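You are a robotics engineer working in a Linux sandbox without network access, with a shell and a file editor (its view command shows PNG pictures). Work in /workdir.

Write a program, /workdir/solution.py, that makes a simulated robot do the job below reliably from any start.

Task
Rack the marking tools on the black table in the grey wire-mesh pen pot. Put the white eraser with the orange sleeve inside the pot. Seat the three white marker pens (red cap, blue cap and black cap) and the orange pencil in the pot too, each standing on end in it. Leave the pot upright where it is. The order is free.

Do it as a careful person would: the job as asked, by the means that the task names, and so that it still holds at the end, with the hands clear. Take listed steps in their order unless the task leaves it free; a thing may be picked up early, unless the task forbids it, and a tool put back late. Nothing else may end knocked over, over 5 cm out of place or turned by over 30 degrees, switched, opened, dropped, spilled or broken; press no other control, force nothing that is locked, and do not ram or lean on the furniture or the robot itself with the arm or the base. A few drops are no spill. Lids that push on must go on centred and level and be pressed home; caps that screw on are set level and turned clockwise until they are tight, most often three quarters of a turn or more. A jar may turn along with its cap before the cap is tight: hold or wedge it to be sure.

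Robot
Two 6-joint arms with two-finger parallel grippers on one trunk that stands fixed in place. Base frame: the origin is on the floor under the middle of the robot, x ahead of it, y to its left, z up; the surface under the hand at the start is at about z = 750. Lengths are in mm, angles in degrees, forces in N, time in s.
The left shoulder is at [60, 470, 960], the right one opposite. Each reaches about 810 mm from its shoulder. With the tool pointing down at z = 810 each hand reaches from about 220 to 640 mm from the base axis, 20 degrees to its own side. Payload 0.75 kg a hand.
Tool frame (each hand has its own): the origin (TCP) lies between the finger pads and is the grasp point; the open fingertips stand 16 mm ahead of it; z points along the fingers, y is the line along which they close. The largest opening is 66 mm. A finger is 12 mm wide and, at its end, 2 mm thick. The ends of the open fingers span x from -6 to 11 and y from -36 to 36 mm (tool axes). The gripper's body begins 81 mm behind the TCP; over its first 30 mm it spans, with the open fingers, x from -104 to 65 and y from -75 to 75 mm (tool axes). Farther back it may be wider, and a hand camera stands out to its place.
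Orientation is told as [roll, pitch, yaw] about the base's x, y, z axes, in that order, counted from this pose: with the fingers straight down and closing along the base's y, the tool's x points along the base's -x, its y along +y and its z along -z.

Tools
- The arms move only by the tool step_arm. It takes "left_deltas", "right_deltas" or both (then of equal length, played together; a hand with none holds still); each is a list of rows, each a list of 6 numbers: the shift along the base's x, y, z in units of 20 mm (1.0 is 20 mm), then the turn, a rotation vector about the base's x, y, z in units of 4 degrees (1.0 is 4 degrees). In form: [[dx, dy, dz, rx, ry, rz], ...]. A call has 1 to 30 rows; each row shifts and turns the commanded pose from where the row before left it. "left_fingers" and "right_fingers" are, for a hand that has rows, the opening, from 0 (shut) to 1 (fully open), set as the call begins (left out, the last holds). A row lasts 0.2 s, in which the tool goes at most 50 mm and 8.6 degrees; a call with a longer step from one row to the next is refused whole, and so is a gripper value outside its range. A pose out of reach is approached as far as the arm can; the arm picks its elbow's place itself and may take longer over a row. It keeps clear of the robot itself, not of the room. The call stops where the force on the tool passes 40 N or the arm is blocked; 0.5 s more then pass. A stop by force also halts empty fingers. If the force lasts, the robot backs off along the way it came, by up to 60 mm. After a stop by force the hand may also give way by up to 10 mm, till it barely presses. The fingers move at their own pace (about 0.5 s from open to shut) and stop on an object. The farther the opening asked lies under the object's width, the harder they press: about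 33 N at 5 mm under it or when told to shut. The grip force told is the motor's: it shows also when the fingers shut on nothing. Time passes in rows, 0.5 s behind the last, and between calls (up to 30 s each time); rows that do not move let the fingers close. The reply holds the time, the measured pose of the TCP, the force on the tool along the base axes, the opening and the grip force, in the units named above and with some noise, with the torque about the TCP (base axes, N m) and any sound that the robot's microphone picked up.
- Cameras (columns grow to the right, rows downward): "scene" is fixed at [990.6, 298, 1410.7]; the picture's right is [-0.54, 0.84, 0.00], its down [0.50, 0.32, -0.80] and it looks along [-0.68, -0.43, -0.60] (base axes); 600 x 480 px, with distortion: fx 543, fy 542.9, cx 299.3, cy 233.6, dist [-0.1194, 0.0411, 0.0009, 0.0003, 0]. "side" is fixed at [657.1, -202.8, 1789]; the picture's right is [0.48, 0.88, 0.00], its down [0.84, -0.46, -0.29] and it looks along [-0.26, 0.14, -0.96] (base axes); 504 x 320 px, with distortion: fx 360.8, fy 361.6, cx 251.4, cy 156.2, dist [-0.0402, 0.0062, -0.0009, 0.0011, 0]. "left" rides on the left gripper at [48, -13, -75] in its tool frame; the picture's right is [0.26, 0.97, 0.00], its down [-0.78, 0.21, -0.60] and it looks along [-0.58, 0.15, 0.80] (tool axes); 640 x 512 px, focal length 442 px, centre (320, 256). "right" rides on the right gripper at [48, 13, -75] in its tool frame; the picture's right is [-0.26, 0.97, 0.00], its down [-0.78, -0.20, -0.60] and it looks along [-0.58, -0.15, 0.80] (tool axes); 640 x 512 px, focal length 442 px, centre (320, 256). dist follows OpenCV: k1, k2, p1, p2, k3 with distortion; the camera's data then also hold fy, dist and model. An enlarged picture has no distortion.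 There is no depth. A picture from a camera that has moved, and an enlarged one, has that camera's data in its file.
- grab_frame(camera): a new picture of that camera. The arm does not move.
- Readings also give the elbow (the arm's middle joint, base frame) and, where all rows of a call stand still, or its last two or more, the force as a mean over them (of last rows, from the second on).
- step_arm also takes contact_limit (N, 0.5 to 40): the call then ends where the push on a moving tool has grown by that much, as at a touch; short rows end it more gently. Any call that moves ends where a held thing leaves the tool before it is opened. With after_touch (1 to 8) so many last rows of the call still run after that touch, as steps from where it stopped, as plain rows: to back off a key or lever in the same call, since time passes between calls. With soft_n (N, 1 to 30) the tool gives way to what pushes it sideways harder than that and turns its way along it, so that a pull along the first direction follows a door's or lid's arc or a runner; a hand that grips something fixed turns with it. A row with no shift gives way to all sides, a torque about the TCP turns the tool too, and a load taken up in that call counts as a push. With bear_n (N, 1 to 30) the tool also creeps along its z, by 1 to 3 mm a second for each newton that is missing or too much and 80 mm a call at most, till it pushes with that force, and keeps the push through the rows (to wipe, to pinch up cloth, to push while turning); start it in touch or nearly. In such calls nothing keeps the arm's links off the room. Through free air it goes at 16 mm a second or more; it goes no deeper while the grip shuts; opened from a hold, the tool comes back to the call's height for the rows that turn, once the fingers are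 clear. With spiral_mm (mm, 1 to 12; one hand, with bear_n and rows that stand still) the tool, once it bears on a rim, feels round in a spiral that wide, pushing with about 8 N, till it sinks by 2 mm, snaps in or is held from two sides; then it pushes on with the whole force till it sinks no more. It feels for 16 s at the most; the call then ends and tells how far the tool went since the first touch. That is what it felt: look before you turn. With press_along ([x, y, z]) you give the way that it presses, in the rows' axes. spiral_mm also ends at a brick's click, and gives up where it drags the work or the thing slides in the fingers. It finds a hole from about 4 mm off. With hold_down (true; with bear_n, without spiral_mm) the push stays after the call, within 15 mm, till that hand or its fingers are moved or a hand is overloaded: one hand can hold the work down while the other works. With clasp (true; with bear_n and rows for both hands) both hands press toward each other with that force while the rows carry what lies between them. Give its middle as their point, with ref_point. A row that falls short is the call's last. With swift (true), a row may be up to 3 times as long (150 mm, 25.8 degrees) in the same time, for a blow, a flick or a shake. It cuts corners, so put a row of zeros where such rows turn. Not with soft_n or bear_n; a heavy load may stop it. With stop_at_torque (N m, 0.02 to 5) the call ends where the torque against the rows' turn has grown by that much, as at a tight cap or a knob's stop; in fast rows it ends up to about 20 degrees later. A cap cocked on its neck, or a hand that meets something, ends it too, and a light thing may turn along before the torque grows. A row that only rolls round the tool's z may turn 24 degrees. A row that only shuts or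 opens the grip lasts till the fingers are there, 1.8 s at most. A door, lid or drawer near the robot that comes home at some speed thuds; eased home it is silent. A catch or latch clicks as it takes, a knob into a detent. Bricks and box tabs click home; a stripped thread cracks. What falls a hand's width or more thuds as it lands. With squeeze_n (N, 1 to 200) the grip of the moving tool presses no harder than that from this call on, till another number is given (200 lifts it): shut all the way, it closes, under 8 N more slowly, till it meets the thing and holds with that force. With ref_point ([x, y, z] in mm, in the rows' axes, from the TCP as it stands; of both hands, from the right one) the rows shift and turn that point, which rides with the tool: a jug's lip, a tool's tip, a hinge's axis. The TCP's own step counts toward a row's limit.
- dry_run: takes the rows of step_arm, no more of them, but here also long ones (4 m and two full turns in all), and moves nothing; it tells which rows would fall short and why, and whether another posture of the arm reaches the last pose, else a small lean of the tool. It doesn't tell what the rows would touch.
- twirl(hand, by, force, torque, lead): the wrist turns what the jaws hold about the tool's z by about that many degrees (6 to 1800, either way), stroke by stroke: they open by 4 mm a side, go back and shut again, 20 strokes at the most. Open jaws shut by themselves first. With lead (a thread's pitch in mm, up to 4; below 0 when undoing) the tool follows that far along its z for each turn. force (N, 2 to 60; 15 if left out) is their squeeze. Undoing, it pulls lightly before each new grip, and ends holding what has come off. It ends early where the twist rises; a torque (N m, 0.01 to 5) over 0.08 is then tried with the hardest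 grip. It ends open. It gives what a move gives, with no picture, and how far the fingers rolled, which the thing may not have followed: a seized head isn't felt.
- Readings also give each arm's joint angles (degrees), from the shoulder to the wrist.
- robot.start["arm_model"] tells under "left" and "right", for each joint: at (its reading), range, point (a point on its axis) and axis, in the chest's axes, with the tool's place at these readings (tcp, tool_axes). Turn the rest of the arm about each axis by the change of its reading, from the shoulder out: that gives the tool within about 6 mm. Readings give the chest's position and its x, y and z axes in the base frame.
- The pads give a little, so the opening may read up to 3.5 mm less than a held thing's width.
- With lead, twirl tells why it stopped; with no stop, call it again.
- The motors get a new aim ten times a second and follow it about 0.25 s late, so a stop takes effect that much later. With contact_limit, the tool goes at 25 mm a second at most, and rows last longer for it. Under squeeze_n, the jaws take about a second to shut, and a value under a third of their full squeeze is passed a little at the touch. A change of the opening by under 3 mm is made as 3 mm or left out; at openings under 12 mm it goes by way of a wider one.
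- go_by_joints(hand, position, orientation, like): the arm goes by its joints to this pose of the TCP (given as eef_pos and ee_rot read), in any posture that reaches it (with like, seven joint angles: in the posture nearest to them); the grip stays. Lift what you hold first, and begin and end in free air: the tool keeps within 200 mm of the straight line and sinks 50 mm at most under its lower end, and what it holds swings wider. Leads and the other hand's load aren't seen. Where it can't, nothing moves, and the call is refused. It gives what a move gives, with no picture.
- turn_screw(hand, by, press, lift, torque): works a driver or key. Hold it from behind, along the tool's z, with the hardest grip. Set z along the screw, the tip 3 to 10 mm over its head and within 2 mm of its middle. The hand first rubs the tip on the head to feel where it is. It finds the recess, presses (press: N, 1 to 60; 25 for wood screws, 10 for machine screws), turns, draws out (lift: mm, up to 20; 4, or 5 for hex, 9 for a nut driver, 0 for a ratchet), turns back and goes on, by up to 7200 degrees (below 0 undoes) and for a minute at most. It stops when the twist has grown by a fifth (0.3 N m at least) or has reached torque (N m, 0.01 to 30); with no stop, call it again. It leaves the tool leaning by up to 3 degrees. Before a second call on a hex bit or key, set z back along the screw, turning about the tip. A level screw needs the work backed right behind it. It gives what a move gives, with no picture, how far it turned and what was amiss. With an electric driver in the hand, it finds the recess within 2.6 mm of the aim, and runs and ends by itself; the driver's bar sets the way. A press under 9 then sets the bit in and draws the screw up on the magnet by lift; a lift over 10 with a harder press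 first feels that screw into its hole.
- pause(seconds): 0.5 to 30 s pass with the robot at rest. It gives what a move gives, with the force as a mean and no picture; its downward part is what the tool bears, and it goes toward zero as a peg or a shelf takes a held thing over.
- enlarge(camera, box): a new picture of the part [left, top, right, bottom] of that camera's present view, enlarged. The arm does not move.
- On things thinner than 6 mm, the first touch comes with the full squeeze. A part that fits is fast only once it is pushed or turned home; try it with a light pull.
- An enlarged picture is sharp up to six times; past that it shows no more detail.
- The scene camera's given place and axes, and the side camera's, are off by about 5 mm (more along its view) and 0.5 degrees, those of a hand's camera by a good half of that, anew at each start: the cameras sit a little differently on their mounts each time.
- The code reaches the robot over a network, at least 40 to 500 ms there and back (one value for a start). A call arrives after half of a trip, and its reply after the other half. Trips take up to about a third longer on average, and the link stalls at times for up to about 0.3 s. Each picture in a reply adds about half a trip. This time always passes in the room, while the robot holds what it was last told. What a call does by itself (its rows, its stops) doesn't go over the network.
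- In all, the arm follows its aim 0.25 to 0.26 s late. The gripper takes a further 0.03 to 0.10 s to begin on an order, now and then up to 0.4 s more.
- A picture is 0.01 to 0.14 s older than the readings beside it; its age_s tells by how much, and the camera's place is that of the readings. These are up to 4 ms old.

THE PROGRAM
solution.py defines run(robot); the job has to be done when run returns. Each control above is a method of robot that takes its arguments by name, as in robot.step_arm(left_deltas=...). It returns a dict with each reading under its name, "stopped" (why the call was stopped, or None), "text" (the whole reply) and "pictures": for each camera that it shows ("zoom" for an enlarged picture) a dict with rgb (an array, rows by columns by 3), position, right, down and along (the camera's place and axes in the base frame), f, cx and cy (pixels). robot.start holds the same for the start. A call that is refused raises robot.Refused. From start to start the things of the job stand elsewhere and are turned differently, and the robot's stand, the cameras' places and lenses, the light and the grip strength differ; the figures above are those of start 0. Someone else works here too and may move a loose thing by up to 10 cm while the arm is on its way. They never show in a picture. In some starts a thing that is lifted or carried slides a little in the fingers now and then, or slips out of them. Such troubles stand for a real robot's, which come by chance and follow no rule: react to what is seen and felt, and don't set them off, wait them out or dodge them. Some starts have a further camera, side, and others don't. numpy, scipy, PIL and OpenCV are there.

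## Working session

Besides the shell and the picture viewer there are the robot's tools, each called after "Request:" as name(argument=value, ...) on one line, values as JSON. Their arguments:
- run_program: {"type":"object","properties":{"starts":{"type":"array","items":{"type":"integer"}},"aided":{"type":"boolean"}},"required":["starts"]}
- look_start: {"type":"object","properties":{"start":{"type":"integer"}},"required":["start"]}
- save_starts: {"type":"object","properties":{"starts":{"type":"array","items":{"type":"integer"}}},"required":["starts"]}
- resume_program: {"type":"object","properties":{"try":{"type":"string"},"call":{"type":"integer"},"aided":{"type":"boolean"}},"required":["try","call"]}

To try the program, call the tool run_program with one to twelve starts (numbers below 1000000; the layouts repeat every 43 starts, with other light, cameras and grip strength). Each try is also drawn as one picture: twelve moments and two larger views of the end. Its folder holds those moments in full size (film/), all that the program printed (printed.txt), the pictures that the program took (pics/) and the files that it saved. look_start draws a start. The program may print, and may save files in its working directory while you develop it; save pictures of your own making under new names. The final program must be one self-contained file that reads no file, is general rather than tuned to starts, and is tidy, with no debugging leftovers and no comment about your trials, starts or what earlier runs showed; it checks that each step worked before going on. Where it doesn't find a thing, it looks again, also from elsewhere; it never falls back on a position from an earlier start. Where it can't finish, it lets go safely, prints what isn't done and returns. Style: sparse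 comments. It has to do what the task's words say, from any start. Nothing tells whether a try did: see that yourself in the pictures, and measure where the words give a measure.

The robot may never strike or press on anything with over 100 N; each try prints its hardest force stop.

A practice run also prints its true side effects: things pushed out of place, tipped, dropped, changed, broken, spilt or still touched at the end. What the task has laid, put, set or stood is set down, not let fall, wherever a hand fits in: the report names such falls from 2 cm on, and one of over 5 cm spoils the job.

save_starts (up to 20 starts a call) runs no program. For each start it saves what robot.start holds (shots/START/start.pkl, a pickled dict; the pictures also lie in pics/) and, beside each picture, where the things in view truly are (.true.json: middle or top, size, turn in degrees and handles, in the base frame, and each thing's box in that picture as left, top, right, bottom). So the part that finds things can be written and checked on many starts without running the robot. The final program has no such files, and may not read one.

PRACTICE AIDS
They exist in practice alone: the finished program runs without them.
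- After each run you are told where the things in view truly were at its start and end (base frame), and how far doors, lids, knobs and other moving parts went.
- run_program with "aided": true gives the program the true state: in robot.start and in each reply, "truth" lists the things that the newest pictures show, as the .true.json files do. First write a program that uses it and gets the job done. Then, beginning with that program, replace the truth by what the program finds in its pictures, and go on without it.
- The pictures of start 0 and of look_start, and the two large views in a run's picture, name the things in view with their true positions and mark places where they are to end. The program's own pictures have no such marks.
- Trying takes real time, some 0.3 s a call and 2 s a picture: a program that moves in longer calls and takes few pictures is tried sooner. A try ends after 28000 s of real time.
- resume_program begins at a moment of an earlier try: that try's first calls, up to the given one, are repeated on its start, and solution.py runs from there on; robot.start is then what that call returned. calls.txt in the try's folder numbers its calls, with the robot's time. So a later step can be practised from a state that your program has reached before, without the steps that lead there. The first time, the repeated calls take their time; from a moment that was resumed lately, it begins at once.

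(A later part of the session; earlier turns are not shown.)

```bash
cd /workdir && cat > dev/brief.sh <<'E'
#!/bin/bash
# brief.sh run : key events only
grep -vE '^\[[0-9]+\] (t=|go |travel|pursue)|^lay |^   TRUE|^(left|right|scene|side) ' /workdir/runs/$1/printed.txt | cut -c1-${2:-150}
E
chmod +x dev/brief.sh; dev/brief.sh 010_start19; echo; dev/brief.sh 010_start0 | head -130
```

```text
===== eraser
plan right cost 1.4 stand slant 48 tool [ 508. -339.  767.] az -26 cpu 14
[28] grip 0 -> 20.9 tool [ 510.3 -340.7  767.1] lowest 749.8
lower stand cost 1.1 foot [ 540. -360.  750.] top [ 540. -360.  812.] az -91
[43] grip 27 -> 27.0 tool [ 542.1 -349.2  805. ] lowest 791.8
===== eraser
plan right cost 1.0 pot slant -8 tool [ 542. -360.  819.] az -0 cpu 21
[55] grip 0 -> 10.4 tool [ 541.2 -361.7  818.5] lowest 801.6
lower pot cost 1.4 foot [7.6 0.5 0.3] top [ 7.6  0.5 62.3] az 10
[74] grip 18 -> 17.6 tool [ 499.5 -122.   822.2] lowest 805.2
===== red marker
plan left cost 1.1 pot slant 66 tool [571. 151. 768.] az -82 cpu 28
the red marker isn't where it was
!!!!! RECOVER 103
===== red marker
plan left cost 3.2 pot slant 66 tool [574. 150. 768.] az -82 cpu 30
plan left cost 1.1 pot slant 66 tool [508. 118. 768.] az -77 cpu 31
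[121] grip 0 -> 16.6 tool [506.8 123.6 769.4] lowest 751.6
lower pot cost 1.1 foot [ 7.5 22.5  0.5] top [  7.5  22.5 135.5] az -75
[141] grip 26 -> 26.6 tool [501.4 -95.2 874.6] lowest 865.2
===== blue marker
plan right cost 1.0 pot slant 50 tool [363. -11. 767.] az -13 cpu 40
[162] grip 0 -> 15.8 tool [364.9 -10.9 768.2] lowest 750.8
lower pot cost 1.0 foot [ 12.5 -20.    0.6] top [ 12.5 -20.  135.6] az 0
[184] grip 27 -> 26.6 tool [ 498.8 -144.2  876.8] lowest 864.2
===== black marker
plan right cost 0.1 pot slant 50 tool [ 424. -272.  767.] az 96 cpu 47
[202] grip 0 -> 18.7 tool [ 425.3 -269.9  768.2] lowest 750.7
lower pot cost 0.1 foot [-22.5  -2.5   0.5] top [-22.5  -2.5 135.5] az -45
[227] grip 27 -> 27.0 tool [ 468.9 -122.6  880. ] lowest 867.2
===== pencil
plan right cost 0.6 pot slant 50 tool [ 376. -279.  767.] az 162 cpu 54
[246] grip 0 -> 6.5 tool [ 377.7 -279.   768. ] lowest 750.6
lower pot cost 0.4 foot [-10.   12.5   0.5] top [-25.4  21.4 127.3] az -30
[268] grip 16 -> 15.5 tool [462.3 -95.3 870.1] lowest 859.0
not racked: [] unseen set()
cpu 61 calls 276 pictures 103 attempts {'eraser': 2, 'pencil': 1, 'red marker': 2, 'blue marker': 1, 'black marker': 1}

===== eraser
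plan right cost 3.0 lay slant 43 tool [ 587. -151.  770.] az 112 cpu 13
the eraser isn't where it was
!!!!! RECOVER 24
===== eraser
plan right cost 3.0 lay slant -54 tool [ 584. -151.  768.] az -71 cpu 15
the eraser isn't where it was
!!!!! RECOVER 32
===== eraser
the eraser can't be found
!!!!! RECOVER 107
===== eraser
plan right cost 5.2 stand slant 55 tool [ 584. -152.  768.] az 101 cpu 36
[122] grip 0 -> 20.9 tool [ 586.4 -150.3  768.2] lowest 750.5
lower stand cost 1.8 foot [ 570. -240.  750.] top [ 570. -240.  812.] az 45
[145] grip 27 -> 27.8 tool [ 559.3 -246.   807.6] lowest 795.6
===== eraser
plan right cost 1.1 pot slant -8 tool [ 570. -239.  819.] az -45 cpu 41
[158] grip 0 -> 10.6 tool [ 566.  -237.   817.8] lowest 800.8
lower pot cost 1.2 foot [4.5 7.8 0.5] top [ 4.5  7.8 62.5] az 58
[186] grip 18 -> 17.4 tool [ 500.8 -121.6  821.4] lowest 804.2
===== red marker
plan left cost 1.6 pot slant 58 tool [492. 193. 768.] az -84 cpu 47
[203] grip 0 -> 15.6 tool [496.4 189.9 769.3] lowest 751.5
lower pot cost 1.4 foot [-12.5  20.    0.6] top [-12.5  20.  135.6] az -30
[231] grip 27 -> 26.5 tool [ 475.6 -101.3  877.4] lowest 866.0
===== blue marker
plan right cost 0.6 pot slant 50 tool [341.   2. 767.] az -14 cpu 58
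[254] grip 0 -> 19.1 tool [343.4   7.1 768.6] lowest 751.1
[260] STOP stopped in row 6 (right hand): the held thing left the tool; the commanded pose is now the measured one
[260] TEXT ['stopped in row 6 (right hand): the held thing left the tool; the commanded pose is now the measured one']
the right arm stopped: stopped in row 6 (right hand): the held thing left the tool; the commanded pose is now the measured one
!!!!! RECOVER 260
===== blue marker
plan right cost 0.9 pot slant 58 tool [319.   9. 768.] az -12 cpu 63
[280] grip 0 -> 17.8 tool [321.4  11.1 773.2] lowest 755.2
lower pot cost 0.6 foot [ 20.  -12.5   0.7] top [ 20.  -12.5 135.7] az 75
something is in the way of the blue marker
!!!!! RECOVER 296
===== blue marker
lower pot cost 0.6 foot [22.5 -7.5  0.7] top [ 22.5  -7.5 135.7] az 75
something is in the way of the blue marker
!!!!! RECOVER 314
===== blue marker
lower pot cost 0.5 foot [22.5 -7.5  0.7] top [ 22.5  -7.5 135.7] az 75
[345] grip 26 -> 26.6 tool [ 519.7 -145.8  876.7] lowest 865.2
===== black marker
plan right cost 0.7 lay slant -90 tool [ 497. -414.  766.] az 18 cpu 76
[368] grip 0 -> 15.5 tool [ 495.5 -418.   765.7] lowest 749.5
lower lay cost 0.5 foot [ 575.2 -377.3  759. ] top [ 444.8 -342.7  759. ] az -15
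[385] grip 26 -> 26.4 tool [ 512.8 -361.2  766. ] lowest 749.7
===== black marker
plan right cost 0.3 pot slant 50 tool [ 451. -343.  767.] az -16 cpu 78
[398] grip 0 -> 15.5 tool [ 451.4 -342.3  768.5] lowest 751.1
lower pot cost 0.0 foot [  0.  -22.5   0.7] top [  0.  -22.5 135.7] az -0
something is in the way of the black marker
!!!!! RECOVER 411
===== black marker
lower pot cost 0.0 foot [  0.  -22.5   0.7] top [  0.  -22.5 135.7] az -0
something is in the way of the black marker
!!!!! RECOVER 426
===== black marker
lower pot cost 0.0 foot [-15.  -15.    0.7] top [-15.  -15.  135.7] az -0
something is in the way of the black marker
!!!!! RECOVER 441
===== black marker
lower pot cost 0.1 foot [-10.  -20.    0.7] top [-10.  -20.  135.7] az -15
something is in the way of the black marker
!!!!! RECOVER 459
===== black marker
lower pot cost 0.0 foot [  0.  -20.    0.7] top [  0.  -20.  135.7] az -0
something is in the way of the black marker
!!!!! RECOVER 478
===== black marker
lower pot cost 0.0 foot [ -2.5 -22.5   0.2] top [ -2.5 -22.5 135.2] az -0
something is in the way of the black marker
!!!!! RECOVER 492
===== black marker
lower pot cost 0.1 foot [-10.  -20.    0.2] top [-10.  -20.  135.2] az -15
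something is in the way of the black marker
!!!!! RECOVER 517
===== black marker
lower pot cost 0.0 foot [-10.  -20.    0.3] top [-10.  -20.  135.3] az -0
something is in the way of the black marker
!!!!! RECOVER 533
===== black marker
lower pot cost 0.0 foot [ -5.  -20.    0.3] top [ -5.  -20.  135.3] az -0
[560] grip 26 -> 26.5 tool [ 487.4 -156.4  895.3] lowest 882.7
===== pencil
plan right cost 1.1 pot slant 66 tool [ 313. -112.  768.] az 20 cpu 101
[582] grip 0 -> 6.5 tool [ 313.  -109.1  768.7] lowest 750.7
lower pot cost 0.4 foot [-15.   -2.5   0.5] top [-32.8  -2.5 127.2] az -29
something is in the way of the pencil
!!!!! RECOVER 595
===== pencil
lower pot cost 0.4 foot [-15.   -2.5   0.5] top [-32.8  -2.5 127.3] az -29
something is in the way of the pencil
!!!!! RECOVER 611
===== pencil
lower pot cost 0.4 foot [-15.   -2.5   0.5] top [-32.8  -2.5 127.3] az -29
something is in the way of the pencil
!!!!! RECOVER 623
===== pencil
lower pot cost 0.4 foot [-15.   -2.5   0.5] top [-32.8  -2.5 127.3] az -29
something is in the way of the pencil
!!!!! RECOVER 635
===== pencil
lower pot cost 0.4 foot [-15.   -2.5   0.5] top [-32.8  -2.5 127.3] az -29
something is in the way of the pencil
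!!!!! RECOVER 647
===== pencil
lower pot cost 0.4 foot [-15.   -2.5   0.5] top [-32.8  -2.5 127.3] az -29
something is in the way of the pencil
!!!!! RECOVER 670
===== pencil
lower pot cost 0.4 foot [-15.   -2.5   0.5] top [-32.8  -2.5 127.3] az -29
something is in the way of the pencil
!!!!! RECOVER 682
===== pencil
lower pot cost 0.4 foot [-15.   -2.5   0.5] top [-32.8  -2.5 127.3] az -29
something is in the way of the pencil
!!!!! RECOVER 694
===== pencil
lower pot cost 0.4 foot [-15.   -2.5   0.5] top [-32.8  -2.5 127.3] az -29
something is in the way of the pencil
!!!!! RECOVER 706
===== pencil
lower pot cost 0.4 foot [-15.   -2.5   0.5] top [-32.8  -2.5 127.3] az -29
something is in the way of the pencil
!!!!! RECOVER 719
```

```bash
cd /workdir/dev && wc -l [a-k]_*.py z_debug.py && cat a_geom.py b_view.py c_model.py
```

```text
   95 a_geom.py
   77 b_view.py
  247 c_model.py
  219 d_search.py
   75 e_kin.py
  129 f_belief.py
  120 g_arm.py
  222 h_eyes.py
  347 i_plan.py
  278 j_job.py
   88 z_debug.py
 1897 total
import math

import cv2
import numpy as np
from scipy.spatial.distance import cdist
from scipy.spatial.transform import Rotation

TABLE = 750.0
UP = np.array([0.0, 0.0, 1.0])
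DOWN = np.diag([-1.0, 1.0, -1.0])
HANDS = ("left", "right")
rad = math.radians
norm = np.linalg.norm


def vec(*values):
    return np.array(values, float)


def unit(v):
    return v / (norm(v, axis=-1, keepdims=True) + 1e-12)


def rot_y(a):
    c, s = math.cos(a), math.sin(a)
    return np.array([[c, 0, s], [0, 1, 0], [-s, 0, c]])


def rot_z(a):
    c, s = math.cos(a), math.sin(a)
    return np.array([[c, -s, 0], [s, c, 0], [0, 0, 1]])


def rot_of(v):
    return cv2.Rodrigues(np.asarray(v, float))[0]


def turn_of(R):
    v = vec(R[2, 1] - R[1, 2], R[0, 2] - R[2, 0], R[1, 0] - R[0, 1]) / 2
    s, c = math.sqrt(v @ v), (R[0, 0] + R[1, 1] + R[2, 2] - 1) / 2
    return v * math.atan2(s, c) / max(s, 1e-15) if c > -0.9 else Rotation.from_matrix(R).as_rotvec()


def turn_between(a, b):
    axis = np.cross(a, b)
    return unit(axis) * math.atan2(norm(axis), a @ b)


def heading(v):
    return math.atan2(v[1], v[0])


def wrap(a):
    return (a + math.pi) % (2 * math.pi) - math.pi


def bearing(a):
    return vec(math.cos(a), math.sin(a), 0)


def grid(reach, step):
    t = np.arange(-round(reach / step), round(reach / step) + 1) * step
    return np.stack(np.meshgrid(t, t), -1).reshape(-1, 2)


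def spread(*values):
    """The covariance of a pose from its standard deviations in mm and degrees."""
    return np.diag(np.maximum(np.r_[values[:3], np.radians(values[3:])], 1e-4) ** 2)


class Pose:
    def __init__(self, p=(0, 0, 0), R=None):
        self.p = np.array(p, float)
        self.R = np.eye(3) if R is None else R

    def __matmul__(self, other):
        return Pose(self.p + self.R @ other.p, self.R @ other.R)

    def __call__(self, points):
        return np.asarray(points, float) @ self.R.T + self.p

    def inv(self):
        return Pose(-self.R.T @ self.p, self.R.T)

    def moved(self, shift, turn=None):
        return Pose(self.p + shift, self.R if turn is None else rot_of(turn) @ self.R)

    def minus(self, other):
        return np.r_[self.p - other.p, turn_of(self.R @ other.R.T)]

    def toward(self, other, share):
        d = other.minus(self) * share
        return self.moved(d[:3], d[3:])


# ---------------------------------------------------------------- pictures

LAYERS = ("white", "grey", "red", "blue", "orange", "dark")
WHITE, GREY, RED, BLUE, ORANGE, DARK = range(6)


def layers_of(rgb):
    r, g, b = cv2.split(rgb)
    grey = (r + g + b) / 3
    return np.stack([np.minimum(np.minimum(r, g), b), grey, r - np.maximum(g, b), b - r,
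                     np.minimum(r, 1.3 * g) - b, -np.maximum(np.maximum(r, g), b)])


def sample(image, uv):
    flat = uv.reshape(-1, uv.shape[-2], 2).astype(np.float32) if uv.ndim > 2 else uv[None].astype(np.float32)
    out = cv2.remap(image, flat, None, cv2.INTER_LINEAR, borderMode=cv2.BORDER_REPLICATE)
    return out.reshape(uv.shape[:-1] + image.shape[2:])


class View:
    def __init__(self, picture, camera):
        self.camera = camera
        self.rgb = np.asarray(picture["rgb"])[..., :3].astype(np.float32)
        axes = np.c_[picture["right"], picture["down"], picture["along"]]
        self.told = self.pose = Pose(picture["position"], Rotation.from_matrix(axes).as_matrix())
        self.f = vec(picture["f"], picture.get("fy", picture["f"]))
        self.c = vec(picture["cx"], picture["cy"])
        self.dist = picture.get("dist")
        self.size = vec(self.rgb.shape[1], self.rgb.shape[0])
        self.clear = np.ones(self.rgb.shape[:2], np.float32)
        self.clear[[0, 1, -2, -1]] = 0
        self.clear[:, [0, 1, -2, -1]] = 0
        self.blockers = {}
        self.cache = {}

    def pixels(self, points):
        d = (np.asarray(points) - self.pose.p) @ self.pose.R
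        xy = np.clip(d[..., :2] / np.maximum(d[..., 2:], 1.0), -4, 4)
        if self.dist is not None:
            k1, k2, p1, p2, k3 = self.dist
            x, y = xy[..., 0], xy[..., 1]
            r = np.minimum(x * x + y * y, 1.2)
            g = 1 + r * (k1 + r * (k2 + r * k3))
            xy = np.stack([x * g + 2 * p1 * x * y + p2 * (r + 2 * x * x),
                           y * g + p1 * (r + 2 * y * y) + 2 * p2 * x * y], -1)
        return xy * self.f + self.c

    def scale(self, points):
        """Pixels to the millimetre."""
        return self.f[0] / np.maximum((points - self.pose.p) @ self.pose.R[:, 2], 20.0)

    def shows(self, uv):
        return sample(self.clear, uv) > 0.9

    def blocked(self, points, name):
        """Which points lie behind the balls that stand for other things."""
        balls = [b for owner, b in self.blockers.items() if owner != name]
        if not balls:
            return np.zeros(len(points), bool)
        balls = np.vstack(balls)
        centres, rays = balls[:, :3] - self.pose.p, points - self.pose.p
        along = unit(rays) @ centres.T
        inside = balls[:, 3] ** 2 - (centres ** 2).sum(1) + along ** 2
        return ((inside > 0) & (along > 0) & (along < norm(rays, axis=1)[:, None] - 2)).any(1)

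    def layers(self, blur):
        if blur not in self.cache:
            self.cache[blur] = layers_of(cv2.GaussianBlur(self.rgb, (0, 0), blur))
        return self.cache[blur]

    def hide(self, points, margin=3):
        uv = np.clip(self.pixels(points), -3000, 3000)
        hull = cv2.convexHull(uv.round().astype(np.int32))
        cv2.fillConvexPoly(self.clear, hull, 0)
        cv2.polylines(self.clear, [hull], True, 0, 2 * margin + 1)


# ---------------------------------------------------------------- shapes
# An outline is a table of rows: point, tangent, outward direction, layer, weight, ridge width.

def outline_rows(points, tangent, outward, layer, weight=1.0, ridge=0.0):
    rows = np.empty((len(points), 12))
    rows[:, :3], rows[:, 3:6], rows[:, 6:9] = points, tangent, outward
    rows[:, 9:] = layer, weight, ridge
    return rows


class Rod:
    """Round about its x axis. Sides are (from, to, radii, layer), rings (place, radius, way, layer, is an end)."""

    def __init__(self, length, radius, sides, rings):
        self.length, self.radius, self.sides, self.rings = length, radius, sides, rings
        self.rest, self.half = radius, vec(length / 2, radius, radius)
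        x = np.linspace(-1, 1, int(length / max(radius, 5)) + 1) * (length / 2 - 0.7 * radius)
        self.balls = np.c_[x, 0 * x, 0 * x, 0 * x + radius]

    def outline(self, eye):
        x = vec(1, 0, 0)
        away = max(math.hypot(eye[1], eye[2]), self.radius + 1)
        front = unit(vec(0, eye[1], eye[2]))
        side = np.cross(x, front)
        out = []
        for s0, s1, r0, r1, layer in self.sides:
            t = np.linspace(0, 1, max(2, int((s1 - s0) / 4)))[:, None]
            s, r = s0 + (s1 - s0) * t, r0 + (r1 - r0) * t
            for sign in (-1, 1):
                n = sign * side * np.sqrt(1 - (r / away) ** 2) + front * r / away
                tangent = x + n * (r1 - r0) / (s1 - s0)
                out.append(outline_rows(s * x + r * n, tangent, n, layer, 0.4 if layer == DARK else 1))
        for s, r, way, layer, end in self.rings:
            faces_eye = end and (eye[0] - s) * way > 0
            limit = 0.75 * math.acos(r / away * (-1 if faces_eye else 1))
            a = np.linspace(-limit, limit, 7 if r > 5 else 3)[:, None]
            n = (-front if faces_eye else front) * np.cos(a) + side * np.sin(a)
            out.append(outline_rows(s * x + r * n, np.cross(x, n), way * x, layer, 0.4 if layer == DARK else 1))
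        return np.vstack(out)


def marker(colour):
    sides = [(-57, 16, 8.55, 8.55, WHITE), (24, 61, 8.9, 8.9, colour), (-66, -61, 8.55, 8.55, colour)]
    rings = [(-59.5, 8.55, -1, WHITE, False), (18.5, 8.55, 1, WHITE, False),
             (-67.5, 8.4, -1, colour, True), (67.3, 7.2, 1, colour, True)]
    if colour != DARK:
        rings.append((21.2, 8.9, -1, colour, False))
    return Rod(135, 9, sides, rings)


def pencil():
    sides = [(-45, 44, 3.75, 3.75, ORANGE), (49, 57, 2.9, 1.5, GREY), (-62.5, -59.5, 3.2, 3.2, GREY)]
    rings = [(-47.5, 3.7, -1, ORANGE, False), (-64, 2.4, -1, GREY, True), (60, 0.9, 1, GREY, False)]
    return Rod(128, 3.6, sides, rings)


class Eraser:
    length, radius, rest, half = 62, 11, 6, vec(31, 11, 6)
    balls = np.array([(x, y, 0, 6.5) for x in np.linspace(-26, 26, 9) for y in (-5.5, 0, 5.5)])

    def outline(self, eye):
        out = []
        for x0, x1, hy, hz, layer in ((-30.3, 7.3, 11.2, 6.1, ORANGE), (7.3, 30.8, 10.6, 5.6, WHITE)):
            mid, half = vec((x0 + x1) / 2, 0, 0), vec((x1 - x0) / 2, hy, hz)
            for k in range(3):
                i, j = (k + 1) % 3, (k + 2) % 3
                for si in (-1, 1):
                    for sj in (-1, 1):
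                        n_i, n_j, along = np.eye(3)[i] * si, np.eye(3)[j] * sj, np.eye(3)[k]
                        edge = mid + n_i * half + n_j * half
                        seen = [(eye - edge) @ n > 0 for n in (n_i, n_j)]
                        inner = 1 if layer == ORANGE else -1
                        for m, n in enumerate((n_i, n_j)):
                            if n[0] == inner:
                                seen[m] = False
                        if seen[0] == seen[1]:
                            continue
                        t = np.linspace(-1, 1, int(half[k] / 1.7))[:, None] * (half[k] - 2)
                        out.append(outline_rows(edge + t * along, along, n_j if seen[0] else n_i, layer))
        return np.vstack(out)


class Pot:
    radius, inner, height, floor, rest = 41, 37.5, 98, 4, 0
    balls = np.array([(*(39.3 * bearing(rad(a))[:2]), z, 2) for a in range(0, 360, 20) for z in (0, 97)])

    def outline(self, eye):
        a = np.linspace(0, 2 * math.pi, 60, endpoint=False)
        n = np.c_[np.cos(a), np.sin(a), 0 * a]
        tangent = np.cross(UP, n)
        return np.vstack([outline_rows(39.3 * n + 97.6 * UP, tangent, n, GREY, 1, 3.0),
                          outline_rows(40.7 * n + 10.8 * UP, tangent, n, GREY, 0.7)])


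SHAPES = {"pot": Pot(), "eraser": Eraser(), "pencil": pencil(),
          "red marker": marker(RED), "blue marker": marker(BLUE), "black marker": marker(DARK)}
TOOLS = [name for name in SHAPES if name != "pot"]
POT = SHAPES["pot"]


def placed(balls, pose):
    return np.c_[pose(balls[:, :3]), balls[:, 3]]


def lying(name, x, y, yaw):
    return Pose((x, y, TABLE + SHAPES[name].rest), rot_z(yaw))


def resting(name, pose):
    """The nearest pose in which a thing rests on the table."""
    if name != "eraser":
        return lying(name, *pose.p[:2], heading(pose.R[:, 0]))
    k = np.argmax(np.abs(pose.R[2]))
    R = rot_of(turn_between(pose.R[:, k] * np.sign(pose.R[2, k]), UP)) @ pose.R
    return Pose((*pose.p[:2], TABLE + Eraser.half[k]), R)


def on_end(pose):
    return abs(pose.R[2, 0]) > 0.7


def ends(name, pose):
    """The lower and the upper end of a thing."""
    half = pose.R[:, 0] * math.copysign(SHAPES[name].length / 2, pose.R[2, 0])
    return pose.p - half, pose.p + half


class Trace:
    """An outline as it falls in a picture."""

    def __init__(self, view, name, pose):
        rows = SHAPES[name].outline(pose.inv()(view.pose.p))
        self.view, self.points = view, rows[:, :3]
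        self.layer, self.full = rows[:, 9].astype(int), rows[:, 10].sum()
        world = pose(np.stack([rows[:, :3], rows[:, :3] + 0.2 * rows[:, 3:6], rows[:, :3] + 0.2 * rows[:, 6:9]]))
        uv, ahead, out = view.pixels(world)
        normal = unit((ahead - uv)[:, ::-1] * (1, -1))
        self.uv, self.normal = uv, normal * np.sign(((out - uv) * normal).sum(1) + 1e-12)[:, None]
        scale = view.scale(world[0])
        self.ridge = rows[:, 11] * scale
        self.weight = rows[:, 10] * (scale < view.f[0] / 21) * ~view.blocked(world[0], name)

    def contrast(self, uv, reach, blur):
        """How much the places uv (points x tries x 2) look like this outline."""
        stack = self.view.layers(blur)
        out = np.zeros(uv.shape[:2], np.float32)
        for layer in np.unique(self.layer):
            k = self.layer == layer
            ridge = self.ridge[k].max() > 0
            step = (self.normal[k] * (np.maximum(0.5 * self.ridge[k] + 0.8 * reach, 1.5)[:, None]
                                      if ridge else reach))[:, None]
            inner, outer = sample(stack[layer], uv[k] - step), sample(stack[layer], uv[k] + step)
            level = sample(stack[GREY], uv[k])
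            if ridge:
                out[k] = (level - 0.35 * (inner + outer) - 0.3 * np.maximum(inner, outer)) / (0.2 * level + 10)
            else:
                out[k] = (inner - outer) / (0.25 * level + (8 if layer == DARK else 14))
        return out

    def votes(self, reach=1.5, blur=0.8):
        """For each point, how far the picture confirms it and how much it counts."""
        uv = self.uv[:, None]
        return np.tanh(self.contrast(uv, reach, blur))[:, 0], self.view.shows(uv)[:, 0] * self.weight

    def in_sight(self):
        return (self.view.shows(self.uv) * self.weight).sum() / self.full

    def match(self, reach=1.5, blur=0.8):
        """How well the visible outline is confirmed, its weakest colour counting extra."""
        votes, seen = self.votes(reach, blur)
        parts = [self.layer == layer for layer in np.unique(self.layer) if layer not in (DARK, GREY)]
        parts = [votes[k] @ seen[k] / seen[k].sum() for k in parts if seen[k].sum() > 5]
        whole = votes @ seen / max(seen.sum(), 0.3 * self.full)
        return 0.6 * whole + 0.4 * min(parts + [whole])

    def edges(self, span):
        """Nearest fitting edges within span pixels: model points, picture places, normals, weights."""
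        t = np.arange(-span, span + 0.1, 0.5)
        uv = self.uv[:, None] + t[None, :, None] * self.normal[:, None]
        raw = self.contrast(uv, 1.5, 0.8)
        seen = self.view.shows(uv)
        best = np.argmax(np.minimum(raw, 1 + 0.1 * raw) * seen * np.exp(-0.5 * (t / span) ** 2), 1)
        rows = np.arange(len(raw))
        for _ in range(3):
            best = np.clip(best, 1, len(t) - 2)
            best = best + np.argmax(np.stack([raw[rows, best + i] for i in (-1, 0, 1)]), 0) - 1
        ok = (best > 0) & (best < len(t) - 1)
        best = np.clip(best, 1, len(t) - 2)
        a, b, c = (raw[rows, best + i] for i in (-1, 0, 1))
        offset = t[best] + 0.5 * np.clip(0.5 * (a - c) / np.minimum(a - 2 * b + c, -1e-6), -1, 1)
        weight = self.weight * np.clip(b, 0, 1) * ok * seen[rows, best] * (b > 0.15)
        k = weight > 0
        return self.points[k], (self.uv + offset[:, None] * self.normal)[k], self.normal[k], weight[k]


def fit(sights, place, cov, spans, seen_at=None):
    """Fits outlines to edges. A sight is (view, name); place(d) gives their poses for a change d of covariance cov.

    Returns the change, its new covariance and how far it strains the old one."""
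    n = len(cov)
    root = np.linalg.cholesky(cov + 1e-13 * np.eye(n))
    z, H = np.zeros(n), np.eye(n)
    for span in spans:
        poses = place(root @ z)
        found = [Trace(view, name, pose).edges(span) for (view, name), pose in zip(sights, seen_at or poses)]
        twists = np.array([[b.minus(a) for a, b in zip(poses, place(root @ (z + 0.01 * e)))] for e in np.eye(n)]) / 0.01
        for soft in (99, 99, 20, 5, 2) if seen_at else (span / 2, span / 4, span / 8):
            H, g = np.eye(n), z.copy()
            for k, pose in enumerate(place(root @ z)):
                (points, uv, normal, weight), view = found[k], sights[k][0]
                if len(points) < 4:
                    continue
                X = pose(points)
                miss = ((view.pixels(X + np.r_[np.zeros((1, 3)), 0.05 * np.eye(3)][:, None]) - uv) * normal).sum(2)
                slope = (miss[1:] - miss[0]).T / 0.05
                J = np.c_[slope, np.cross(X - pose.p, slope)] @ twists[:, k].T
                noise = np.hypot(0.6, 0.2 * view.scale(X))
                w = weight / (6 * noise ** 2) / (1 + (miss[0] / np.maximum(soft, noise)) ** 2)
                H += J.T @ (J * w[:, None])
                g += J.T @ (w * miss[0])
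            z = z - np.linalg.solve(H, g)
        seen_at = None
    return root @ z, root @ np.linalg.inv(H) @ root.T, z @ z


def refine(views, name, pose, cov, slack=4.0):
    """The pose near this one that fits the views best; slack is how far off it may be, in mm."""
    span = float(np.clip(slack * max(view.scale(pose.p) for view in views), 3, 14))
    d = fit([(view, name) for view in views], lambda d: [pose.moved(d[:3], d[3:])] * len(views),
            cov, (span, span / 2 + 1, 2.5))[0]
    return pose.moved(d[:3], d[3:])


# Cross sections of a finger: tool z, least and greatest x, inner and outer face from the gap's side.
FINGER = np.array([(16, -3, 8, 0, 2), (-30, -20, 18.5, 4.6, 24), (-38, -23, 20.5, 5.4, 26),
                   (-42, -25, 27, 5.8, 27), (-50, -26, 31, 6.6, 27.5), (-56, -22, 29, 7.2, 27.5)])


def finger_corners(section, side, opening):
    z, x0, x1, y0, y1 = section
    return [(x, side * (opening / 2 + y), z) for x in (x0, x1) for y in (y0, y1)]


def hide_fingers(view, tool, opening):
    for side in (-1, 1):
        for a, b in zip(FINGER, FINGER[1:]):
            view.hide(tool(finger_corners(a, side, opening) + finger_corners(b, side, opening)), 5)
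```

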